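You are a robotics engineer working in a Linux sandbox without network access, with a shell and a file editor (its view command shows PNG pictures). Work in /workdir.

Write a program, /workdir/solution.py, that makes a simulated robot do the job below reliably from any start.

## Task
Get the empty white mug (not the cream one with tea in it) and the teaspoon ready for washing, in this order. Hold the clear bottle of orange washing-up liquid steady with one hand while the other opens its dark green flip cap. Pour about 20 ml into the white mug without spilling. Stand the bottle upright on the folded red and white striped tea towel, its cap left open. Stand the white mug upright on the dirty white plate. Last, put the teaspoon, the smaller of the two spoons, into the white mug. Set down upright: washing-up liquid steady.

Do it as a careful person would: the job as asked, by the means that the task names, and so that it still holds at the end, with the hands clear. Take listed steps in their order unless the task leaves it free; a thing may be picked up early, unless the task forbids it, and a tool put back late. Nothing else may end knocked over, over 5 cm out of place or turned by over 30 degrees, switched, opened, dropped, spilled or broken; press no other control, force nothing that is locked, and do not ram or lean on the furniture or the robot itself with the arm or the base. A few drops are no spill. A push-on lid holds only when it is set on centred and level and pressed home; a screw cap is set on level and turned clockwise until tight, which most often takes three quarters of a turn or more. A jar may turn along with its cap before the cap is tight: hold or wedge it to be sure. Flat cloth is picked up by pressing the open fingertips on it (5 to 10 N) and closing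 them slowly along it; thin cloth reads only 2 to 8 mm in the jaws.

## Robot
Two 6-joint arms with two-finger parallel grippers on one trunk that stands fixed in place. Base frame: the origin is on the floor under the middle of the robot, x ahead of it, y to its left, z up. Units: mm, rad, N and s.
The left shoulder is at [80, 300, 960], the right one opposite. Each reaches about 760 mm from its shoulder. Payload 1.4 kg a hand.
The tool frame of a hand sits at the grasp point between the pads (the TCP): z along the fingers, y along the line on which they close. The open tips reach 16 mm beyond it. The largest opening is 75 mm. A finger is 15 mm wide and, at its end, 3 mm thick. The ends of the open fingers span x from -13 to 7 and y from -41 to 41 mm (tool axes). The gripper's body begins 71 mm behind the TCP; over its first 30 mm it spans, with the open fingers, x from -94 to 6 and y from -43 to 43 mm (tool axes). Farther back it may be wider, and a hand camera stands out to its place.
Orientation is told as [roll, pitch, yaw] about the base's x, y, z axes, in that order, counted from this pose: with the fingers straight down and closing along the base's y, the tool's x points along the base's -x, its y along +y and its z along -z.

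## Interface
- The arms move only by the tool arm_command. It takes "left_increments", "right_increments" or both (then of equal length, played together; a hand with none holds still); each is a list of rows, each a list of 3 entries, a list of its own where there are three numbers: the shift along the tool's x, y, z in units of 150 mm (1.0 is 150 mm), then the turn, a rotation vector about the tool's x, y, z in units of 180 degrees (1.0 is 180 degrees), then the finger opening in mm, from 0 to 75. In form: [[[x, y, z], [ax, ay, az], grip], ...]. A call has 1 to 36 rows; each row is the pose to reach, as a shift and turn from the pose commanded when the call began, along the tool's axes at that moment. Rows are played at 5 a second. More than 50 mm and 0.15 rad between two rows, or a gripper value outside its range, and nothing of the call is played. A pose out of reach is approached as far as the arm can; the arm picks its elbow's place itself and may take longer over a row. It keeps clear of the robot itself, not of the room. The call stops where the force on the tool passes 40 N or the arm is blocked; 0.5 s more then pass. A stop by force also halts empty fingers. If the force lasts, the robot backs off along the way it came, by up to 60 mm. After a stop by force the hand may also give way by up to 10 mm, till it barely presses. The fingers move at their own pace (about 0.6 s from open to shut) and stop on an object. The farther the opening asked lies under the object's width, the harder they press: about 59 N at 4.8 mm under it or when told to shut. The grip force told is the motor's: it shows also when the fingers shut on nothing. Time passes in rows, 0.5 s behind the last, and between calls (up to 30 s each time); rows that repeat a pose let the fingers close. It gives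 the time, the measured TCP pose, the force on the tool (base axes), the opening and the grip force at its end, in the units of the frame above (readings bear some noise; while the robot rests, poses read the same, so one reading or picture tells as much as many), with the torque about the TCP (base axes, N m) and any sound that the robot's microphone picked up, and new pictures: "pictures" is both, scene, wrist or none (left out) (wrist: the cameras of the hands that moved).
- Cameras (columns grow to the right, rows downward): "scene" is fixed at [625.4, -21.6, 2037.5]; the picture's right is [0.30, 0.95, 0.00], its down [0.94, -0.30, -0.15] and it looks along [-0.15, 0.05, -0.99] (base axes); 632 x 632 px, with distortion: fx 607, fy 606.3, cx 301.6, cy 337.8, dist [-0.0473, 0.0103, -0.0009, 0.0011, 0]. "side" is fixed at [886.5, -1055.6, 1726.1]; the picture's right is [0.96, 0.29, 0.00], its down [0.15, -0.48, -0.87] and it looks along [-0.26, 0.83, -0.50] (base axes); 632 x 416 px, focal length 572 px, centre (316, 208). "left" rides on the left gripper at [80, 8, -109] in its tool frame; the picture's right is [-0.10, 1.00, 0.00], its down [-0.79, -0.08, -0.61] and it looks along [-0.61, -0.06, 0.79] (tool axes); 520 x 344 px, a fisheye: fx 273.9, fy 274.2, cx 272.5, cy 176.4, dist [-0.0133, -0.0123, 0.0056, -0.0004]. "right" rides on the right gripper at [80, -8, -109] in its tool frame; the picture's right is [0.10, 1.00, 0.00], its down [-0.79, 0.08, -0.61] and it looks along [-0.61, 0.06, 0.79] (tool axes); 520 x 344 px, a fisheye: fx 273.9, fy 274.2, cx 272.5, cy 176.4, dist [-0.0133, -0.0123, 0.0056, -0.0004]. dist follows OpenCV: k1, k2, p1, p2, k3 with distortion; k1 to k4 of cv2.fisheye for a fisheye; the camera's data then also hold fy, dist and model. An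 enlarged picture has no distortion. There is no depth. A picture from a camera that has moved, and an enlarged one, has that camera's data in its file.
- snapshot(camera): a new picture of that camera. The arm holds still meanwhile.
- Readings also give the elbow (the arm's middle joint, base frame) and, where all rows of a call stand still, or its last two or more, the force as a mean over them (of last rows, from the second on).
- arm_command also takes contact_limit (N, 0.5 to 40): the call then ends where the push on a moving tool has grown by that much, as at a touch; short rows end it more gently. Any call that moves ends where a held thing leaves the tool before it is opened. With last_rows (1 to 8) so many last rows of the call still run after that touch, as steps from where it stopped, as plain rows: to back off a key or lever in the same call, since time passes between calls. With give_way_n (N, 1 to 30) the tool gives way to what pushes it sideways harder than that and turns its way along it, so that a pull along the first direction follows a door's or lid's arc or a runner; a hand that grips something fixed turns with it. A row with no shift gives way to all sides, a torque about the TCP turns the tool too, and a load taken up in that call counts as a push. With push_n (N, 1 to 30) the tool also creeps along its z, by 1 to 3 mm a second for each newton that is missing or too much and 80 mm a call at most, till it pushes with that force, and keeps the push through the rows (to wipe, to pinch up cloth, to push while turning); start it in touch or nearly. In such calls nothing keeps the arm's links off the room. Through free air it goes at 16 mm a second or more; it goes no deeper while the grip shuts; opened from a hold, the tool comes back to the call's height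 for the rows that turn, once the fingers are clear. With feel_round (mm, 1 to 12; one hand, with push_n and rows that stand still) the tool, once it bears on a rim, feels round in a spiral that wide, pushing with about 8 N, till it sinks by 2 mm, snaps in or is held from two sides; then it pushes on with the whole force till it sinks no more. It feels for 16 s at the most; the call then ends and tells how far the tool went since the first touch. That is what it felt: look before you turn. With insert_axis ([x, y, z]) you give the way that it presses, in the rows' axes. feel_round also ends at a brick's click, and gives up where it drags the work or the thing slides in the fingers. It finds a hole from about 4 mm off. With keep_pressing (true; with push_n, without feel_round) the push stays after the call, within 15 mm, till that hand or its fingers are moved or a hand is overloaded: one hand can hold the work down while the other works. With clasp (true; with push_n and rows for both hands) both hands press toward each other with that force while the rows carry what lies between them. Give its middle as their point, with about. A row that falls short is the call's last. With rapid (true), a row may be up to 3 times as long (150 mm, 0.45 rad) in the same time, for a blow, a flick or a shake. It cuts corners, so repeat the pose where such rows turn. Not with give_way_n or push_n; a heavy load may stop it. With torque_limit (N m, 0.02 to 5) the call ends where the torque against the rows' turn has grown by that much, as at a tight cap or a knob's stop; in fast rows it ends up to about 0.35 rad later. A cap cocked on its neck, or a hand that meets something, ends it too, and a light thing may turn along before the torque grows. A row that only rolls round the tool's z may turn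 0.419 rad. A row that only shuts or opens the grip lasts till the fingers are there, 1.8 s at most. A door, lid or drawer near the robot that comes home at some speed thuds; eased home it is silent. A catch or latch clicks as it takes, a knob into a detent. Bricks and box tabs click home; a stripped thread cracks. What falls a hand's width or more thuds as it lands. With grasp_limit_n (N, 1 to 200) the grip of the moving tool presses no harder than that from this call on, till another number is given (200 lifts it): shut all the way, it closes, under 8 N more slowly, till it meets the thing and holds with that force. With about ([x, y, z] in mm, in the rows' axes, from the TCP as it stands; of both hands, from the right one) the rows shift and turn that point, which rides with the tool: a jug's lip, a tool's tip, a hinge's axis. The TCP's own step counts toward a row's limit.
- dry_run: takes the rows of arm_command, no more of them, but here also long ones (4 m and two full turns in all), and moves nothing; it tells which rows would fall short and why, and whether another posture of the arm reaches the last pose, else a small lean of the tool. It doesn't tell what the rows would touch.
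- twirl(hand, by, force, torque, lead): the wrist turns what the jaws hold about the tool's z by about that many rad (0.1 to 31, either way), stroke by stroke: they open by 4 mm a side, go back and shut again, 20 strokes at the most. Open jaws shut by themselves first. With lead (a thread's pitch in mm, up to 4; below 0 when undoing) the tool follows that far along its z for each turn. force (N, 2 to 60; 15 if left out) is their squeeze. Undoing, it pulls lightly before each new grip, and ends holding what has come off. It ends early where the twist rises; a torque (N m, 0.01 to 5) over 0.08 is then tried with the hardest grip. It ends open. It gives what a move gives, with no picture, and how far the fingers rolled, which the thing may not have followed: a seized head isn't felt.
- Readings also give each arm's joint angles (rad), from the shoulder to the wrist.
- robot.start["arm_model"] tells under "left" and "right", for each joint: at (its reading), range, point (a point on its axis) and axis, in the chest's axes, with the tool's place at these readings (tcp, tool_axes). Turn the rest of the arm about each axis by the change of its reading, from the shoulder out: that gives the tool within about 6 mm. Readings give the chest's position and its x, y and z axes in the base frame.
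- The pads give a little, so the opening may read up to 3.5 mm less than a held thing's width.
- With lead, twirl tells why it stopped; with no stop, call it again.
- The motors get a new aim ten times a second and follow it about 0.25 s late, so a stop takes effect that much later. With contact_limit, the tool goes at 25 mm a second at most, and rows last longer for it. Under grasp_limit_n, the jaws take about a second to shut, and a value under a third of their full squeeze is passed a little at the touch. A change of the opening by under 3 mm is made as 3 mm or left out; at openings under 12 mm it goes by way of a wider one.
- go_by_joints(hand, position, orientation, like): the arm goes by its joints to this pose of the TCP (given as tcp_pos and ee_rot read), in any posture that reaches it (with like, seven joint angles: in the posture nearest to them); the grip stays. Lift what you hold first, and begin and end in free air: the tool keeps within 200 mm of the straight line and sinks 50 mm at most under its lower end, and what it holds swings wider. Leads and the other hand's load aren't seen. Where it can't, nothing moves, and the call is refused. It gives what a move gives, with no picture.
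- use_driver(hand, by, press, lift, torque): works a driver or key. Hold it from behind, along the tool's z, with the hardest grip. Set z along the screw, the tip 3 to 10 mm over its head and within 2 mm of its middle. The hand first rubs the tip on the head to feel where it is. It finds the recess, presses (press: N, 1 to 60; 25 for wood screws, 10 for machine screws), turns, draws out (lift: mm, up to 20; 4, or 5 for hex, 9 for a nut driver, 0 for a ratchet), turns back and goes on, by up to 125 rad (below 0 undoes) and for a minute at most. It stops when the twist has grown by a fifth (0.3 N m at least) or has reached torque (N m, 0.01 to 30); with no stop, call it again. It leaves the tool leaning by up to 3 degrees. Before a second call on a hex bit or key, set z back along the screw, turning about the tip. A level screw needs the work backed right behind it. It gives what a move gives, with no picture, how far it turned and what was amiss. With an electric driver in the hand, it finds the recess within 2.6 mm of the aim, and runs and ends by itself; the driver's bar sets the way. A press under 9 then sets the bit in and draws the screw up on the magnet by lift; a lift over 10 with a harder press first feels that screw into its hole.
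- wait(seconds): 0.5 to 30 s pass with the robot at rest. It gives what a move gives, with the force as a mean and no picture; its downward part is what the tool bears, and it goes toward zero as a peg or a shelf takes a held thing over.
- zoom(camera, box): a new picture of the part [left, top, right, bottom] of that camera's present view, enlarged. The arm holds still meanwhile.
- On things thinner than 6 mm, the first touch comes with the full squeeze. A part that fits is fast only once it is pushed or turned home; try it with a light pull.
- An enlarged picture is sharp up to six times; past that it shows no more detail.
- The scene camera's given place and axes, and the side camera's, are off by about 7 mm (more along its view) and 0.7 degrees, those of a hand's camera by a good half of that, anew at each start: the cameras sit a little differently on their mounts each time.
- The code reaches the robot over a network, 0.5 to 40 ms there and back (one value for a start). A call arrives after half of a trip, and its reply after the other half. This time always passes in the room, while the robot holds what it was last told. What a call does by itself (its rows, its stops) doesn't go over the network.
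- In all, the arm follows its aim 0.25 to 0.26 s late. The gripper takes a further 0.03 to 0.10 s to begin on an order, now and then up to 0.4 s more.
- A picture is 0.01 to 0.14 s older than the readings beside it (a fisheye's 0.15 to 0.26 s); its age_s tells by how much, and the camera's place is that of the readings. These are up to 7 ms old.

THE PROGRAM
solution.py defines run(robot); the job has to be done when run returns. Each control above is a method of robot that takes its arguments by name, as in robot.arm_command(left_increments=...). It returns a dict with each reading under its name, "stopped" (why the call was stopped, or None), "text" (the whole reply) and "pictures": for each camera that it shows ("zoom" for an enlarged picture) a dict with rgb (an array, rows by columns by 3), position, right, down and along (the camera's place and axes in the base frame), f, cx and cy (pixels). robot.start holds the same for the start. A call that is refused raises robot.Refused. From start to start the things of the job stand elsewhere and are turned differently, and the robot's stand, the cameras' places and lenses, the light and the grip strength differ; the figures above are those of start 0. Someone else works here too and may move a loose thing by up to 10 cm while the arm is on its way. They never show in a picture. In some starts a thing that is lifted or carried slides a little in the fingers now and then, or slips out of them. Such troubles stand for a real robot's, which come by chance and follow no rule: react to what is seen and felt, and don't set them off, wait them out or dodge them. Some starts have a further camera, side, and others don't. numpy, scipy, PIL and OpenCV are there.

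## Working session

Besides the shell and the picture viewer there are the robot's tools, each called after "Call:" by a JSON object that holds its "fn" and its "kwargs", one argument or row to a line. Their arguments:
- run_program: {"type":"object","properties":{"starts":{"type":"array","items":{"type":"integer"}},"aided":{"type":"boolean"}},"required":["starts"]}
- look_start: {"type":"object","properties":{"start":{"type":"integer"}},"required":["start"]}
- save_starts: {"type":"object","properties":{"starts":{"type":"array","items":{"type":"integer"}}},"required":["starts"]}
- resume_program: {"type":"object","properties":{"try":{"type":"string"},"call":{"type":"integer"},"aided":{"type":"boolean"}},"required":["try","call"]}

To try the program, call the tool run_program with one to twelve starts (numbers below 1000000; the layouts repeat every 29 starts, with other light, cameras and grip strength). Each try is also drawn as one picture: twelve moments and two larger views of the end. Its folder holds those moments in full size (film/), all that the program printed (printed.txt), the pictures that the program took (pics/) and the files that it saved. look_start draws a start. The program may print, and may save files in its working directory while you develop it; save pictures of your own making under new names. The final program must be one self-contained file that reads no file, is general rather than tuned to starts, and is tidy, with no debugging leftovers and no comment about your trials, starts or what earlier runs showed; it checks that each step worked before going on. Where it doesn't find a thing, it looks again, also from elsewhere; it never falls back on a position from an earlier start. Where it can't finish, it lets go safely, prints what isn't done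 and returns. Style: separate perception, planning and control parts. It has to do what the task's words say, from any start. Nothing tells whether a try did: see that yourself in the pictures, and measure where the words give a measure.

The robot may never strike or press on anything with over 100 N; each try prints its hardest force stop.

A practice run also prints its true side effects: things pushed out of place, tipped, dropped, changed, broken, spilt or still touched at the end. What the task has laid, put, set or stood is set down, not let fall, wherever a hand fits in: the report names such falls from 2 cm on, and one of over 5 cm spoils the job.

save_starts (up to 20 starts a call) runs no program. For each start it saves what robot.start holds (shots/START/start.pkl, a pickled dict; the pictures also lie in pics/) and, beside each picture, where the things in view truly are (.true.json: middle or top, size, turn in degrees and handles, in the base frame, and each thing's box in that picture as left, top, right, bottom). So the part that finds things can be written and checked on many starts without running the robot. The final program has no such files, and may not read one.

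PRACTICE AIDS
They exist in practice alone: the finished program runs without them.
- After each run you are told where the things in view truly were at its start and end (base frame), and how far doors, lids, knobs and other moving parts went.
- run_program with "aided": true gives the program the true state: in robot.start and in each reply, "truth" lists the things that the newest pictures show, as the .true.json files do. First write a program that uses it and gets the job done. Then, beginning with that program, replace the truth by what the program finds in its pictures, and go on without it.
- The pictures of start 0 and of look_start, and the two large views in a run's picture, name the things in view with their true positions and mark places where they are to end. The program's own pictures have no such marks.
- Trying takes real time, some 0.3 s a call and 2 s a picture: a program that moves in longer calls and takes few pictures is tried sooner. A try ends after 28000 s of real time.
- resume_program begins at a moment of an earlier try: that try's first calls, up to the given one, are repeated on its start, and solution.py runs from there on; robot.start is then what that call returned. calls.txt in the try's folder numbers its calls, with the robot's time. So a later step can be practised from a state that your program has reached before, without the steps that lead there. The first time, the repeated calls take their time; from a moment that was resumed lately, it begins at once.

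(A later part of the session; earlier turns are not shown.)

```bash
cd /workdir && cat src/40_control.py && cat dev/harness.py
```

```text
# ======================================================================================
# Control: moving the soft arms
# ======================================================================================

BRISK, STEADY, GENTLE, CREEPING = 36.0, 22.0, 9.0, 3.0


class Link:
    """The line to the robot; it keeps the newest readings."""

    def __init__(self, robot):
        self.robot = robot
        self.readings = dict(robot.start)

    def call(self, control, **arguments):
        try:
            reply = getattr(self.robot, control)(**arguments)
        except self.robot.Refused as refusal:
            raise Trouble(f"{control} was refused: {refusal}") from refusal
        self.readings.update(reply)
        return reply


class Arm:
    """Follows joint paths, aiming beyond them by what friction and the load take away."""

    STIFFNESS = np.array([40.0, 40.0, 40.0, 10.0, 10.0, 10.0])
    FRICTION = np.array([4.0, 9.0, 8.0, 9.0, 6.0, 6.0]) / 1000
    ROWS_PER_CALL, TURN_PER_MM = 36, 0.0036

    def __init__(self, link, side):
        self.link, self.side = link, side
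        self.nominal, self.model = (Kinematics(side, link.readings["chest position"]) for _ in range(2))
        self.aim = self.joints
        self.bias = np.zeros(6)
        self.heading = np.zeros(6)
        self.opening = 75.0
        self.weight, self.weight_centre = 0.0, np.zeros(3)
        self.held, self.grasp, self.width = None, None, None
        self.lifted = self.slipped = False

    @property
    def joints(self):
        return np.delete(np.array(self.link.readings[self.side + "_joint angles"]), 2)

    @property
    def pose(self):
        return self.model.pose(self.joints)

    @property
    def gap(self):
        return self.link.readings[self.side + "_opening"]

    def sag(self, joints):
        """How far each joint gives under one newton of load."""
        return -self.model.jacobian(joints, self.weight_centre)[..., 2] / 1000 / self.STIFFNESS

    def follow(self, path, pace=STEADY, weight=None, free=True):
        """Follow a joint path. weight is the load at its end; free says that nothing is touched there."""
        path = self._paced(path, pace)
        weights = np.linspace(self.weight, self.weight if weight is None else weight, len(path) + 1)[1:]
        self.weight = weights[-1]
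        self.play(path + self._lead(path) - weights[:, None] * self.sag(path))
        if free:
            self._learn(path[-1] - self.joints)

    def trace(self, poses, pace=STEADY, **options):
        path, slack = self.model.solve(poses)
        if slack.min() < -0.12:
            raise Trouble(f"the {self.side} hand cannot reach along its way")
        self.follow(path, pace, **options)

    def glide(self, pose, pace=STEADY, **options):
        self.trace(straight(self.pose, pose), pace, **options)

    def settle(self, pose, tolerance=2.0):
        """Come to rest within tolerance of a pose in free air."""
        for _ in range(4):
            miss = inverse(self.pose) @ pose
            if length(place_of(miss)) < tolerance and length(rotation_vector(miss)) < 0.02:
                return
            self.glide(pose, GENTLE)

    def touch_down(self, pose, above, yielding=3.5):
        """Sink toward a pose in steps, from that far above it, till the hand trails by yielding more than it did."""
        self.glide(shift(z=above) @ pose, GENTLE, free=False)
        lags = [place_of(self.pose - pose)[2] - above]
        for height in np.arange(above - 5, -27, -5):
            self.trace(straight(shift(z=height + 5) @ pose, shift(z=height) @ pose), GENTLE, free=False)
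            lags.append(place_of(self.pose - pose)[2] - height)
            if lags[-1] > max(min(lags), 0) + yielding:
                break

    def bear_down(self, depth):
        """Give up the load's weight and aim that much lower than the hand is."""
        self.glide(shift(z=-depth) @ self.pose, GENTLE, weight=0.0, free=False)

    def fingers(self, opening, squeeze=200):
        self.opening = float(opening)
        self._send(np.array([self.aim] * 3), grasp_limit_n=squeeze)

    def take(self, name, grasp):
        self.held, self.grasp, self.width = name, grasp, self.gap
        self.lifted = self.slipped = False

    def release(self, opening):
        self.held, self.weight = None, 0.0
        self.fingers(opening)

    def play(self, aims, rapid=False):
        """Send the motors through these joint angles, one row each where a row can step that far."""
        aims = np.vstack([self.aim, aims])
        travel, spin = self._steps(aims)
        parts = np.ceil(np.maximum(travel / 48, spin / 0.145).clip(1e-9) / (3 if rapid else 1)).astype(int)
        rows = np.concatenate([np.linspace(a, b, n + 1)[1:] for a, b, n in zip(aims, aims[1:], parts)])
        for batch in np.array_split(rows, -(-len(rows) // self.ROWS_PER_CALL)):
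            self._send(batch, rapid=rapid)

    def beat(self, poses):
        """Pass through these poses at five a second."""
        path = self.model.solve(poses)[0]
        self.play(path + self._lead(path) - self.weight * self.sag(path), rapid=True)

    def _send(self, aims, **options):
        rows = [[(place_of(move) / 150).tolist(), (rotation_vector(move) / np.pi).tolist(), self.opening]
                for move in inverse(self.nominal.pose(self.aim)) @ self.nominal.pose(aims)]
        reply = self.link.call("arm_command", **{self.side + "_increments": rows}, **options)
        self.aim = self.joints + self.bias - self.weight * self.sag(self.joints) if reply["stopped"] else aims[-1]
        if self.held and abs(self.gap - self.width) > 3:
            self.width, self.slipped = self.gap, True
            raise Trouble(f"the {self.held} has slipped")
        if reply["stopped"]:
            raise Trouble(f"the {self.side} arm stopped: {reply['stopped']}")

    def _learn(self, miss):
        """Put a miss down to the load as far as it fits, and else to a bias of the joints."""
        if self.weight > 1:
            sag = self.sag(self.joints)
            extra = -0.6 * (sag @ miss) / (sag @ sag)
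            self.weight, miss = self.weight + extra, miss + extra * sag
        self.bias += 0.5 * miss

    def _steps(self, path):
        poses = self.nominal.pose(path)
        moves = inverse(poses[:-1]) @ poses[1:]
        return length(place_of(moves)), length(rotation_vector(moves))

    def _paced(self, path, pace):
        """The path in rows of at most pace mm, eased at both ends."""
        travel, spin = self._steps(path)
        along = np.concatenate([[0], np.cumsum(np.maximum(travel, spin / self.TURN_PER_MM) + 1e-6)])
        count = int(along[-1] / pace + 2.5) if along[-1] > 4 else 1
        speed = np.minimum(np.minimum(np.arange(count), np.arange(count)[::-1]) + 1, 3)
        marks = np.cumsum(speed) / speed.sum() * along[-1]
        return np.stack([np.interp(marks, along, joint) for joint in path.T], -1)

    def _lead(self, path):
        """The learnt bias, and a lead over friction in the way that each joint last moved."""
        last, leads = self.joints, []
        for joints in path:
            moving = abs(joints - last) > 0.0015
            self.heading = np.where(moving, np.sign(joints - last), self.heading)
            last = np.where(moving, joints, last)
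            leads.append(self.bias + self.FRICTION * self.heading)
        return np.array(leads)



# ---- harness
import pickle,time,traceback
np.set_printoptions(precision=1,suppress=True,linewidth=200)
LOUD=0; LOG=[]; TRUTH={}
def truth_of(reply):
    for t in reply.get('truth') or []:
        k={'washing-up liquid bottle':'bottle','folded tea towel':'towel','side plate':'plate','teaspoon':'spoon','flip lid':'lid'}.get(t['name'],t['name'])
        if k=='mug' and ('tea' in str(t) or t.get('_skip')): continue
        if k=='mug':
            if any(u is not t and u['name']=='mug' and reply['truth'].index(u)<reply['truth'].index(t) for u in reply['truth']): continue
            if 'mug' in TRUTH and length(np.subtract(t['centre'],TRUTH['mug']['centre']))>250 and length(np.subtract(t['centre'],TRUTH['plate']['centre']))>120: continue
        TRUTH[k]=t
_call=Link.call
def call(self,control,**kw):
    r=_call(self,control,**kw); truth_of(r); call.n+=1; call.t=self.readings['t']; return r
call.n=0; call.t=0; Link.call=call
TR=open('trace.txt','w')
_send=Arm._send
def send(self,moves,**o):
    aim=self.nominal.pose(moves[-1]); aj=moves[-1]; import sys; f=sys._getframe(1); names=[]
    while f and len(names)<7: names.append(f.f_code.co_name); f=f.f_back
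    try: _send(self,moves,**o)
    finally:
        R=self.link.readings; p=self.nominal.pose(self.joints)
        print(call.n,'%.1f'%call.t,self.side[0],len(moves),'<'.join(n for n in names if n not in('new','play','follow','trace','lift_','sv')),'at',place_of(p),hd(p),'lag',place_of(aim-p),np.degrees(aj-self.joints),'q',np.degrees(self.joints).astype(int),'w %.1f'%self.weight,'b',np.degrees(self.bias),'F',np.array(R[self.side+'_force']),'gap',self.gap,R['stopped'] or '',T(self.held) if self.held else '',file=TR,flush=True)
Arm._send=send
def say(*a): print('[%d %.0fs]'%(call.n,call.t),*a)
_fit=View.fit
def fit(self,outline,pose,*a,**k):
    s=_fit(self,outline,pose,*a,**k); fit.last=dict(picture=self.picture,camera=self.camera,outline=outline,pose=pose,args=a,found=s.pose,score=s.score,twist=s.twist); return s
View.fit=fit
_sight=Eyes.sight
def sight(self,arm,name,*a,**k):
    before=arm.pose
    try: return _sight(self,arm,name,*a,**k)
    finally:
        L=dict(fit.last,name=name,side=arm.side,call=call.n,hand=before,lid=self.scene.lid_angle); LOG.append(L); t=L['twist']
        if L['score']<.4 or learn.chi>12 or LOUD: say('sight',arm.side,name,'%.2f'%L['score'],t[:3],np.degrees(t[3:]),'sd',np.sqrt(L['args'][0].diagonal()[:3]),'chi %.0f'%learn.chi)
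Eyes.sight=sight
def dump(): pickle.dump(LOG,open('log.pkl','wb'))
_learn=Calibration.learn
def learn(self,model,joints,s,*a,**k):
    S=self.doubt(model,joints,s.centre); learn.chi=s.twist@np.linalg.solve(np.eye(6)+s.information@S,s.information)@s.twist
    return _learn(self,model,joints,s,*a,**k)
learn.chi=-1; Calibration.learn=learn
def T(name):
    t=TRUTH.get(name,{}); return '%s@%s y%s t%s'%(name,np.array(t.get('centre',[])).astype(int),t.get('yaw'),t.get('tilt'))
def desc(p): return '(%d,%d,%d,%d)'%(*place_of(p),np.degrees(yaw_of(p)))
def hd(p): return 'y%d p%d'%(np.degrees(np.arctan2(p[1,2],p[0,2])),np.degrees(np.arcsin(-p[2,2])))
def wrapm(cls,name,after):
    old=getattr(cls,name)
    def new(self,*a,**k):
        r=old(self,*a,**k); after(self,r,*a,**k); return r
    setattr(cls,name,new)
_T=Trouble.__init__
def ti(self,*a): _T(self,*a); say('TROUBLE',*a)
Trouble.__init__=ti
wrapm(Job,'grip',lambda j,r,arm,name,g:say('gripped',arm.side,name,'NECK'*bool(by_collar(g)),hd(arm.pose),'gap',arm.gap,'miss',place_of(inverse(j.scene.poses[name]@g)@arm.pose)))
wrapm(Job,'set_down',lambda j,r,arm,spot,*a:say('set',arm.held,desc(spot),'miss',place_of(arm.pose@inverse(arm.grasp))-place_of(spot)))
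LASTN={}
def noted(e,r,name,s):
    o=LASTN.get(name); LASTN[name]=s.pose
    if r and o is not None and length(place_of(o-s.pose))<4 and s.lid in (None,0): return
    if r and o is not None and length(place_of(o-s.pose))<4 and LASTN.get('lid')==s.lid: return
    if s.lid is not None: LASTN['lid']=s.lid
    say('note' if r else 'NOTSEEN',name,desc(s.pose),'%.2f'%s.score,'' if s.lid is None else 'lid %d'%np.degrees(s.lid),T(name).split('@')[1] if name in('bottle','mug','spoon') else '')
wrapm(Eyes,'note',noted)
_mf=mug_floor
def mug_floor(view,mug):
    fl=_mf(view,mug); rim=transform(mug, ring(MUG_RADIUS - 1.6, MUG_HEIGHT)); t=np.median(warmth(view.colours(fl))) - np.median(warmth(view.colours(rim)))
    if abs(t-LASTN.get('tint',9))>.08: say('tint %.2f n%d'%(t,len(fl)))
    LASTN['tint']=t; return fl
def mm(e,r):
    if e.without_spoon: c=r-e.without_spoon[1]; say('mouth change %.3f'%np.mean(abs(c-np.median(c))>.25))
wrapm(Eyes,'mug_mouth',mm)
_cf=Eyes.confirm
def cf(self,name,balls):
    pic=self.picture; keep=[]
    self.picture=lambda c:(keep.append(pic(c)),keep[-1])[1]
    try: _cf(self,name,balls)
    finally:
        del self.picture; view,pose=View(keep[0]),self.scene.poses[name]; o=outline_of(name,view,pose); o=o[unhidden(view,transform(pose,o[:,0]),balls)]
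        say('confirm',name,len(o),*(['%.2f/%.2f'%(view.agreement(o,pose,1.5),self.overview.agreement(o,pose,1.5))] if len(o) else []))
Eyes.confirm=cf
_lift=Job.lift
def lift(self,arm):
    was=arm.lifted; _lift(self,arm)
    if not was: say('lifted',arm.held,'w %.1f'%arm.weight,'z',(arm.pose@inverse(arm.grasp))[2,3].round(),'gap',arm.gap)
Job.lift=lift
_wp=Eyes.watch_pouring
def wp(self,arm):
    try: _wp(self,arm)
    finally: L=dict(fit.last,name='pour',call=call.n); LOG.append(L); say('watch %.2f'%L['score'],L['twist'][:3],np.degrees(L['twist'][3:]))
Eyes.watch_pouring=wp
wrapm(Arm,'fingers',lambda a,r,o,*x,**k:o==0 and 20<a.gap<31 and say('shut',a.gap))
_sv=Job.survey
def sv(self,*a,**k):
    r=_sv(self,*a,**k)
    if not hasattr(self,'dumped') and 'plate' in TRUTH:
        self.dumped=1; sc=self.scene; pickle.dump((dict(sc.poses),sc.clutter,sc.bare,np.r_[place_of(sc.poses['plate'])[:2]-TRUTH['plate']['centre'][:2],0]),open('scene.pkl','wb'))
    return r
Job.survey=sv
def run(robot):
    truth_of(robot.start); t0=time.process_time()
    try: j=Job(robot); j.run()
    except SystemExit: pass
    finally: dump(); say('cpu %.0f'%(time.process_time()-t0))
```

```bash
cd /workdir && cat src/10_head.py && sed -n 1,330p src/20_perception.py
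```

```text
"""Get the white mug and the teaspoon ready for washing.

The file has five parts: geometry, perception, planning, control and the job itself.
Lengths are in mm, angles in rad and forces in N. A pose is a 4x4 matrix in the base frame as the
scene camera measures it; each arm's model is shifted into that frame by what its hand camera sees.
"""
from dataclasses import dataclass, field, replace
from functools import cached_property
from itertools import product

import cv2
import numpy as np
from scipy import ndimage
from scipy.sparse.csgraph import dijkstra
from scipy.spatial.transform import Rotation

# ======================================================================================
# Geometry: the things, poses and the arms' kinematics
# ======================================================================================

rad = np.radians
UP = np.array([0.0, 0.0, 1.0])
WORKTOP = 900.0

# A thing's frame has its origin where it stands. Its x runs along the bottle's wide side (the
# cap's tab is toward -y, the hinge toward +y), toward the mug's handle or toward the spoon's bowl.
BOTTLE_SECTIONS = ((41.4, 22.4, 4.0), (41.4, 22.4, 162.5), (37.0, 20.3, 178.0))
BOTTLE_THICKNESS = 44.6
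FLANGE_RADIUS, COLLAR_RADIUS, COLLAR_FOOT, COLLAR_TOP = 18.2, 15.3, 194.5, 213.5
LID_RADIUS, LID_TOP, HINGE_OFFSET = 12.5, 222.2, 14.0
TAB_REACH, TAB_HALF_WIDTH = 15.8, 6.3
MUG_RADIUS, MUG_BORE, MUG_HEIGHT, MUG_FLOOR = 39.4, 36.1, 95.0, 6.0
PLATE_RADIUS, PLATE_RIM, PLATE_WELL = 100.0, 19.0, 6.0
TOWEL_SIDE, TOWEL_HEIGHT = 160.0, 16.0
SPOON_LENGTH = 140.0
SUPPORT_HEIGHT = {"towel": TOWEL_HEIGHT, "plate": PLATE_WELL}
PARKED = np.array([0.0, -0.7, 1.9, 0.75, np.pi / 2, 0.0])


class Trouble(Exception):
    """A step did not go as planned."""


def shift(x=0.0, y=0.0, z=0.0):
    """Translations; the arguments broadcast."""
    x, y, z = np.broadcast_arrays(x, y, z)
    pose = np.zeros(x.shape + (4, 4)) + np.eye(4)
    pose[..., 0, 3], pose[..., 1, 3], pose[..., 2, 3] = x, y, z
    return pose


def turn(axis, angle):
    """Rotations about the axis "x", "y" or "z"."""
    i, j = {"x": (1, 2), "y": (2, 0), "z": (0, 1)}[axis]
    pose = np.zeros(np.shape(angle) + (4, 4)) + np.eye(4)
    pose[..., i, i] = pose[..., j, j] = np.cos(angle)
    pose[..., j, i], pose[..., i, j] = np.sin(angle), -np.sin(angle)
    return pose


def standing(x, y, yaw=0.0, z=WORKTOP):
    return shift(x, y, z) @ turn("z", yaw)


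def pointing(yaw, pitch):
    """Orientation of a hand whose fingers point toward yaw and downward by pitch."""
    return turn("z", yaw) @ turn("y", np.pi / 2 + np.asarray(pitch))


def inverse(pose):
    return np.linalg.inv(pose)


def place_of(pose):
    return pose[..., :3, 3]


def yaw_of(pose):
    return np.arctan2(pose[..., 1, 0], pose[..., 0, 0])


def transform(pose, points):
    """Points of a pose's frame in the outer frame."""
    points = np.asarray(points, float)
    if points.ndim == 1:
        return pose[..., :3, :3] @ points + pose[..., :3, 3]
    return points @ np.swapaxes(pose[..., :3, :3], -1, -2) + pose[..., None, :3, 3]


def wrap(angle):
    return (angle + np.pi) % (2 * np.pi) - np.pi


def length(vectors):
    return np.linalg.norm(vectors, axis=-1)


def rotation_vector(pose):
    return Rotation.from_matrix(pose[..., :3, :3]).as_rotvec()


def nudged(pose, centre, twists):
    """A pose after a shift and a turn about a centre, both in the outer frame's axes: [..., 6]."""
    moves = shift(*np.moveaxis(centre + twists[..., :3], -1, 0))
    moves[..., :3, :3] = Rotation.from_rotvec(twists[..., 3:]).as_matrix()
    return moves @ shift(*-centre) @ pose


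def straight(start, end):
    """Closely spaced poses on the straight way from one pose to another."""
    spin = rotation_vector(inverse(start) @ end)
    step = place_of(end) - place_of(start)
    share = np.linspace(0, 1, 2 + int(max(length(step) / 8, length(spin) / 0.05)))[:, None]
    poses = shift(*(place_of(start) + share * step).T)
    poses[:, :3, :3] = start[:3, :3] @ Rotation.from_rotvec(share * spin).as_matrix()
    return poses


def through(*poses):
    return np.concatenate([straight(a, b) for a, b in zip(poses, poses[1:])])


class Kinematics:
    """One arm: a swivel, three parallel bends, a sideways tilt of the wrist and a roll."""

    LIMITS = np.array([[-2.583, -1.536, 0.035, -1.536, 0.035, -2.059],
                       [3.019, 2.059, 3.054, 1.536, 3.107, 2.059]])
    SHOULDER, UPPER_ARM, FOREARM, FOREARM_KINK, WRIST = 20.0, 264.0, 252.24, 0.2402, 73.9
    TOOL = shift(43.8, 0.0, 166.4)
    LEAST_ELBOW_BEND, MOST_WRIST_TILT = 0.22, rad(76)

    def __init__(self, side, chest):
        self.side = side
        self.sign = -1 if side == "left" else 1
        self.mount = np.asarray(chest, float) + [60.0, -300.0 * self.sign, 0.0]
        self.offset, self.zero = np.zeros(3), np.zeros(6)

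    @property
    def origin(self):
        return self.mount + self.offset

    def frames(self, joints):
        """The frame behind each joint, and last the tool's."""
        swivel, shoulder, elbow, bend, tilt, roll = np.moveaxis(joints + self.zero, -1, 0)
        links = [turn("z", self.sign * swivel),
                 shift(self.SHOULDER) @ turn("y", shoulder),
                 shift(z=self.UPPER_ARM) @ turn("y", elbow - self.FOREARM_KINK),
                 shift(z=self.FOREARM) @ turn("y", bend + self.FOREARM_KINK),
                 shift(z=self.WRIST) @ turn("x", self.sign * (tilt - np.pi / 2)),
                 turn("z", self.sign * roll),
                 self.TOOL]
        frames = [shift(*self.origin)]
        for link in links:
            frames.append(frames[-1] @ link)
        return frames[1:]

    def pose(self, joints):
        return self.frames(joints)[-1]

    def solve(self, pose):
        """Joint angles for tool poses, and their slack to the nearest limit (below 0: out of reach)."""
        wrist = place_of(pose @ inverse(self.TOOL)) - self.origin
        swivel = np.arctan2(wrist[..., 1], wrist[..., 0])
        local = turn("z", -swivel) @ pose
        tilt = -np.arcsin(np.clip(local[..., 1, 2], -1, 1))
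        roll = np.arctan2(local[..., 1, 0], local[..., 1, 1])
        slope = np.arctan2(local[..., 0, 2], local[..., 2, 2]) % (2 * np.pi)
        out = length(wrist[..., :2]) - self.SHOULDER - self.WRIST * np.sin(slope)
        rise = wrist[..., 2] - self.WRIST * np.cos(slope)
        upper, fore = self.UPPER_ARM, self.FOREARM
        elbow = np.arccos(np.clip((out ** 2 + rise ** 2 - upper ** 2 - fore ** 2) / (2 * upper * fore), -1, 1))
        shoulder = np.arctan2(out, rise) - np.arctan2(fore * np.sin(elbow), upper + fore * np.cos(elbow))
        joints = np.stack([self.sign * swivel, shoulder, elbow + self.FOREARM_KINK,
                           slope - shoulder - elbow - self.FOREARM_KINK,
                           np.pi / 2 + self.sign * tilt, self.sign * roll], -1) - self.zero
        slack = np.minimum(joints - self.LIMITS[0], self.LIMITS[1] - joints).min(-1)
        return joints, np.minimum.reduce([slack, elbow - self.LEAST_ELBOW_BEND, self.MOST_WRIST_TILT - abs(tilt)])

    def jacobian(self, joints, point):
        """How a point that rides with the tool moves and turns with each joint: [..., joint, 6]."""
        frames = self.frames(joints)
        point = transform(frames[-1], point)
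        signs = [self.sign, 1, 1, 1, self.sign, self.sign]
        axes = [sign * frame[..., :3, column] for frame, column, sign in zip(frames, (2, 1, 1, 1, 0, 2), signs)]
        return np.stack([np.concatenate([np.cross(axis, point - place_of(frame)), axis], -1)
                         for frame, axis in zip(frames, axes)], -2)


# ======================================================================================
# Perception: finding the things in pictures
# ======================================================================================

CELL, OUTLINE_ERROR = 2.0, 0.35
GRID = np.stack(np.meshgrid(np.arange(-200, 1000, CELL), np.arange(-950, 950, CELL), indexing="ij"), -1)


def camera_pose(picture):
    pose = shift(*picture["position"])
    pose[:3, :3] = np.transpose([picture["right"], picture["down"], picture["along"]])
    return pose


def look_up(image, pixels, border=cv2.BORDER_REPLICATE):
    """Interpolated values of an image at pixels [..., (column, row)]."""
    count = pixels.size // 2
    maps = np.zeros((count // 1024 + 1, 1024, 2), np.float32)
    maps.reshape(-1, 2)[:count] = pixels.reshape(-1, 2)
    values = cv2.remap(image, maps, None, cv2.INTER_LINEAR, borderMode=border)
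    return values.reshape(-1, *image.shape[2:])[:count].reshape(pixels.shape[:-1] + image.shape[2:])


def blur(image, sigma):
    return cv2.GaussianBlur(np.asarray(image, np.float32), (0, 0), sigma)


def gradients(image):
    return [cv2.Sobel(image, cv2.CV_32F, *order) / 8 for order in ((1, 0), (0, 1))]


def disc(radius):
    return cv2.getStructuringElement(cv2.MORPH_ELLIPSE, (2 * int(radius / CELL) + 1,) * 2)


def brightness(colour):
    return colour.mean(-1)


def tealness(colour):
    return colour[..., 1] - colour[..., 0] - abs(colour[..., 1] - colour[..., 2])


def redness(colour):
    return colour[..., 0] - colour[..., 1:].max(-1)


def warmth(colour):
    return colour[..., 0] - colour[..., 2]


def middle_of(outline, pose):
    return transform(pose, outline.mean((0, 1)))


def spread(sideways, upward=0.0, yaw=0.0, tilt=0.0):
    """The covariance of a twist."""
    return np.diag(np.maximum([sideways, sideways, upward, tilt, tilt, yaw], 1e-6) ** 2)


@dataclass
class Sighting:
    """A thing's pose as fitted, and the twist about centre that led there from the pose expected."""
    pose: np.ndarray
    score: float
    centre: np.ndarray = None
    twist: np.ndarray = None
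    information: np.ndarray = None
    lid: float = None


class View:
    """A picture, in logarithmic colours, with the camera that took it."""

    def __init__(self, picture, camera=None):
        self.picture = picture
        self.camera = camera_pose(picture) if camera is None else camera
        self.colour = np.log(picture["rgb"].astype(np.float32) + 12)
        self.size = np.array(self.colour.shape[1::-1])
        self.softened = {}

    def project(self, points):
        x, y, z = np.moveaxis((points - place_of(self.camera)) @ self.camera[:3, :3], -1, 0)
        model, k = self.picture.get("model"), self.picture.get("dist")
        if model == "fisheye":
            off_axis = np.hypot(x, y) + 1e-9
            angle = np.arctan2(off_axis, z)
            gain = angle * np.polyval([*k[::-1], 1], angle ** 2) / off_axis
            x, y = x * gain, y * gain
        else:
            x, y = x / np.maximum(z, 1), y / np.maximum(z, 1)
            if k is not None:
                square = np.minimum(x * x + y * y, 2)
                gain = 1 + k[0] * square + k[1] * square ** 2 + 2 * k[2] * y + 2 * k[3] * x
                x, y = x * gain + k[3] * square, y * gain + k[2] * square
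        return np.stack([self.picture["cx"] + self.picture["f"] * x,
                         self.picture["cy"] + self.picture.get("fy", self.picture["f"]) * y], -1)

    def scale(self, point):
        """Pixels per mm at a point."""
        return self.picture["f"] / length(point - place_of(self.camera))

    def shows(self, points):
        pixels = self.project(points)
        return ((pixels > 1) & (pixels < self.size - 2)).all(-1)

    def colours(self, points):
        return look_up(self.colour, self.project(points))

    def box(self, point, radius):
        """The part of the picture to enlarge for a look at a point's surroundings."""
        half = np.clip(radius * self.scale(point), self.size[0] / 12, self.size[1] / 2 - 1)
        centre = np.clip(self.project(point), half, self.size - half)
        return [int(value) for value in (*(centre - half), *(centre + half))]

    @cached_property
    def edges(self):
        """Each pixel's edge direction as a doubled angle, of length up to one."""
        across, down = gradients(blur(self.colour, 1.0))
        field = np.dstack([(down ** 2 - across ** 2).sum(-1), -2 * (across * down).sum(-1)])
        return field / ((across ** 2 + down ** 2).sum(-1, keepdims=True) + 0.035 ** 2)

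    def agreement(self, outline, poses, tolerance=1.0):
        """How well an outline [n, 2, 3] lies on the picture's edges (up to one) at each of the poses."""
        if tolerance not in self.softened:
            self.softened[tolerance] = blur(self.edges, tolerance)
        start, end = (self.project(transform(poses, outline[:, i])) for i in (0, 1))
        edges = look_up(self.softened[tolerance], (start + end) / 2, cv2.BORDER_CONSTANT)
        dx, dy = np.moveaxis(end - start, -1, 0)
        alike = (edges[..., 0] * (dx * dx - dy * dy) + edges[..., 1] * 2 * dx * dy) / (dx * dx + dy * dy + 1e-6)
        return alike.mean(-1)

    def fit(self, outline, pose, covariance):
        """Shift and turn a thing, whose twist has this covariance, till its outline lies on the edges."""
        random, draws, reach = np.random.default_rng(0), np.zeros((1, 6)), 1.4
        root, centre = np.linalg.cholesky(covariance).T, middle_of(outline, pose)
        tolerance = self.scale(centre) * np.sqrt(covariance.diagonal().max()) / 4
        for count, shrink in [(4000, 0.4)] + [(500, 0.66)] * 10:
            draws = np.vstack([draws, random.choice(draws, count) + random.normal(0, reach, (count, 6))])
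            merits = self.agreement(outline, nudged(pose, centre, draws @ root), max(tolerance, 1.0))
            draws = draws[np.argsort(0.003 * (draws ** 2).sum(-1) - merits)[:25]]
            reach, tolerance = reach * shrink, tolerance * 0.7
        found = nudged(pose, centre, draws[0] @ root)
        return Sighting(found, float(self.agreement(outline, found)), centre, draws[0] @ root,
                        self.information(outline, found))

    def information(self, outline, pose):
        """The inverse covariance of a twist that was fitted with this outline."""
        ends = self.project(transform(pose, outline.reshape(-1, 3))).reshape(-1, 2, 2)
        normals = (ends[:, 1] - ends[:, 0])[:, ::-1] * [1, -1]
        middles, centre, steps = outline.mean(1), middle_of(outline, pose), np.array([1, 1, 1, 0.01, 0.01, 0.01])
        moves = self.project(transform(nudged(pose, centre, np.diag(steps)), middles)) - ends.mean(1)
        rates = (moves * normals).sum(-1) / (length(normals) + 1e-9)
        rates /= steps[:, None] * self.scale(centre) * OUTLINE_ERROR
        return rates @ rates.T / len(outline)


# --- Outlines: short strokes along the edges that a thing shows, in its own frame


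def ring(radius, height, count=48):
    angles = np.linspace(0, 2 * np.pi, count, endpoint=False)
    return np.stack([radius * np.cos(angles), radius * np.sin(angles), np.full(count, float(height))], -1)


def bottle_body():
    oval = np.sign(ring(1, 1)) * abs(ring(1, 1)) ** 0.8
    return np.vstack([oval * section for section in BOTTLE_SECTIONS])


def strokes(corners, count, closed=True, drawn=np.asarray):
    """A chain of corners cut into strokes that are equally long as drawn."""
    corners = np.array([*corners, corners[0]] if closed else corners, float)
    along = np.concatenate([[0], np.cumsum(length(np.diff(drawn(corners), axis=0)))])
    points = np.stack([np.interp(np.linspace(0, along[-1], count + 1), along, axis) for axis in corners.T], -1)
    return np.stack([points[:-1], points[1:]], 1)


def silhouette(view, pose, points, count):
    """The outline of a convex body."""
    def drawn(corners):
        return view.project(transform(pose, corners)).astype(np.float32)
    return strokes(points[cv2.convexHull(drawn(points), returnPoints=False).ravel()], count, drawn=drawn)


def hinged(angle):
    """The lid's motion in the bottle's frame."""
    return shift(0, HINGE_OFFSET, COLLAR_TOP) @ turn("x", -angle) @ shift(0, -HINGE_OFFSET, -COLLAR_TOP)


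def lid_outline(view, bottle, angle):
    lid = np.vstack([ring(LID_RADIUS, COLLAR_TOP), ring(LID_RADIUS, LID_TOP - 1.2)])
    return silhouette(view, bottle, transform(hinged(angle), lid), 24)


def cap_outline(view, bottle):
    """The collar as seen from above."""
    collar = np.vstack([ring(FLANGE_RADIUS, COLLAR_FOOT), ring(COLLAR_RADIUS, COLLAR_TOP)])
    return np.vstack([silhouette(view, bottle, collar, 24), strokes(ring(COLLAR_RADIUS, COLLAR_TOP), 24)])


def bottle_outline(view, bottle, lid_angle):
    tab = [(x * TAB_HALF_WIDTH, y, LID_TOP) for x, y in ((-1, -9), (-1, -TAB_REACH), (1, -TAB_REACH), (1, -9))]
    return np.vstack([silhouette(view, bottle, bottle_body(), 40), cap_outline(view, bottle),
                      lid_outline(view, bottle, lid_angle), strokes(transform(hinged(lid_angle), tab), 32)])


def near_side(view, bottle, radius, height):
    """The half of a ring round the bottle's axis that faces the camera."""
    eye = transform(inverse(bottle), place_of(view.camera))
    return transform(turn("z", np.arctan2(eye[1], eye[0]) - rad(82.5)), ring(radius, height)[:23])


def collar_side_outline(view, bottle):
    foot, top = near_side(view, bottle, COLLAR_RADIUS, 197.8), near_side(view, bottle, 14.5, 213.9)
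    return np.vstack([strokes(np.vstack([foot, top[::-1]]), 72), strokes(ring(15.7, 192.7), 30)])


def lid_side_outline(view, bottle):
    top = near_side(view, bottle, 11.9, 221.6)
    return strokes([top[0] - 4 * UP, *top, top[-1] - 4 * UP], 36, closed=False)


def flank_outline(view, bottle):
    """The two edges of the bottle's body as seen from the side."""
    eye, section = transform(inverse(bottle), place_of(view.camera)), bottle_body()[:48]
    bearings = wrap(np.arctan2(*(section - eye).T[1::-1]) - np.arctan2(-eye[1], -eye[0]))
    return np.vstack([strokes([section[edge] + 6 * UP, section[edge] + 156 * UP], 60, closed=False)
                      for edge in (bearings.argmin(), bearings.argmax())])


def finger_outline(opening):
    corners = np.array([(7.8, 23.3, -53), (7, 7.3, -12.5), (6.5, 3.1, 14.6), (6.5, 0, 14.6), (-3.6, 0, 14.6),
                        (-16.5, 0, 0), (-36.4, 0, -33)])
    edge = strokes(corners + [0, opening / 2, 0], 60, closed=False)
    return np.vstack([edge, edge * [1, -1, 1]])


def plate_outline():
    return strokes(ring(PLATE_RADIUS - 0.5, PLATE_RIM - 1), 96)


def rim_outline():
    return np.vstack([strokes(ring(radius, MUG_HEIGHT - 1.5), 48) for radius in (MUG_RADIUS, MUG_BORE)])


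def towel_corners():
    return transform(turn("z", np.pi / 4), ring(TOWEL_SIDE / np.sqrt(2), TOWEL_HEIGHT - 4, 4))


def spoon_corners():
    side = np.array([(-70, 1.5, 2), (-67, 4.4, 2), (-45, 4.4, 4), (-20, 3.6, 8), (8, 2.2, 12), (18, 2.3, 12),
                     (23, 3.6, 11), (28, 9.6, 10), (36, 13.5, 10), (45, 14.5, 10), (55, 12.8, 10), (64, 8.5, 10),
                     (70, 2.5, 10)])
    return np.vstack([side, side[::-1] * [1, -1, 1]])


# --- The search of the whole worktop


def cells(points):
    """Where points lie in the grid, as (column, row)."""
    return ((points[..., :2] - GRID[0, 0]) / CELL)[..., ::-1]


def grid_points(height):
    return np.dstack([GRID, np.full(GRID.shape[:2], WORKTOP + height)])


def stencil(corners, yaw=0.0):
    """A shape drawn to the grid's scale, weighted by its perimeter."""
    pixels = transform(turn("z", yaw), corners)[:, 1::-1] / CELL
    half = int(length(pixels).max()) + 2
    fine = cv2.fillPoly(np.zeros((8 * half + 4,) * 2, np.float32), [np.int32((pixels + half + 0.5) * 4)], 1.0)
    shape = cv2.resize(fine, (2 * half + 1,) * 2, interpolation=cv2.INTER_AREA)
    return shape / cv2.arcLength(np.float32(pixels), True)


def match_map(feature, stencils, softness=0.05):
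    """For each cell, the share of the best stencil's border along which the feature falls outward."""
    across, down = gradients(blur(feature, 0.7))
    size = np.hypot(across, down) + softness
    outflow = -gradients(across / size)[0] - gradients(down / size)[1]
    scores = np.array([cv2.filter2D(outflow, -1, shape) for shape in stencils])
    return scores.max(0), scores.argmax(0)


def peaks(scores, count):
    """The best cells within the arms' range, at least 30 mm apart."""
    in_range = np.hypot(GRID[..., 0] - 60, abs(GRID[..., 1]) - 300) < 900
    rows, columns = np.nonzero((scores == cv2.dilate(scores, disc(30))) & in_range)
    best = np.argsort(-scores[rows, columns])[:count]
    return list(zip(rows[best], columns[best]))


def find_plate(view):
    scores, _ = match_map(brightness(view.colours(grid_points(PLATE_RIM))), [stencil(ring(PLATE_RADIUS, 0))])
    cell = peaks(scores, 1)[0]
    return Sighting(view.fit(plate_outline(), standing(*GRID[cell]), spread(3)).pose, scores[cell])


def find_towel(view):
    red = np.uint8(redness(view.colours(grid_points(TOWEL_HEIGHT - 3))) > 0.45)
    cloth = cv2.morphologyEx(red, cv2.MORPH_CLOSE, disc(14)).astype(np.float32)
    yaws = np.arange(0, np.pi / 2, rad(5))
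    stencils = [stencil(towel_corners(), yaw) for yaw in yaws]
    scores, best = match_map(cloth, stencils)
    cover = np.max([cv2.filter2D(cloth, -1, shape / shape.sum()) for shape in stencils], 0)
    cell = peaks(scores / 4 + cover, 1)[0]
    return Sighting(standing(*GRID[cell], yaws[best[cell]]), cover[cell])


def spot_bottle(view, _):
    """Where the dark green cap is."""
    teal = tealness(view.colours(grid_points(COLLAR_TOP)))
    scores = cv2.filter2D(teal.clip(0, 0.3), -1, disc(14) / disc(14).sum())
    return [standing(*GRID[cell]) for cell in peaks(scores, 1)]


def spot_mug(view, poses):
    """The rim of a mug's size that is most nearly as white as the plate's and has no dark tea inside."""
    plate_rim = transform(poses["plate"], ring(PLATE_RADIUS - 9, PLATE_RIM - 3))
    if not view.shows(plate_rim).all():
        return []
    white = np.median(view.colours(plate_rim), 0)
    band = np.vstack([ring(MUG_RADIUS + 1, 0)[[*range(48), 0]], ring(MUG_BORE - 2, 0)[[0, *range(47, -1, -1)]]])
    scores, _ = match_map(brightness(view.colours(grid_points(MUG_HEIGHT))), [stencil(band)])
    ranked = []
    for cell in peaks(scores, 8):
        mug = view.fit(strokes(ring(MUG_RADIUS, MUG_HEIGHT), 48), standing(*GRID[cell]), spread(3))
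```

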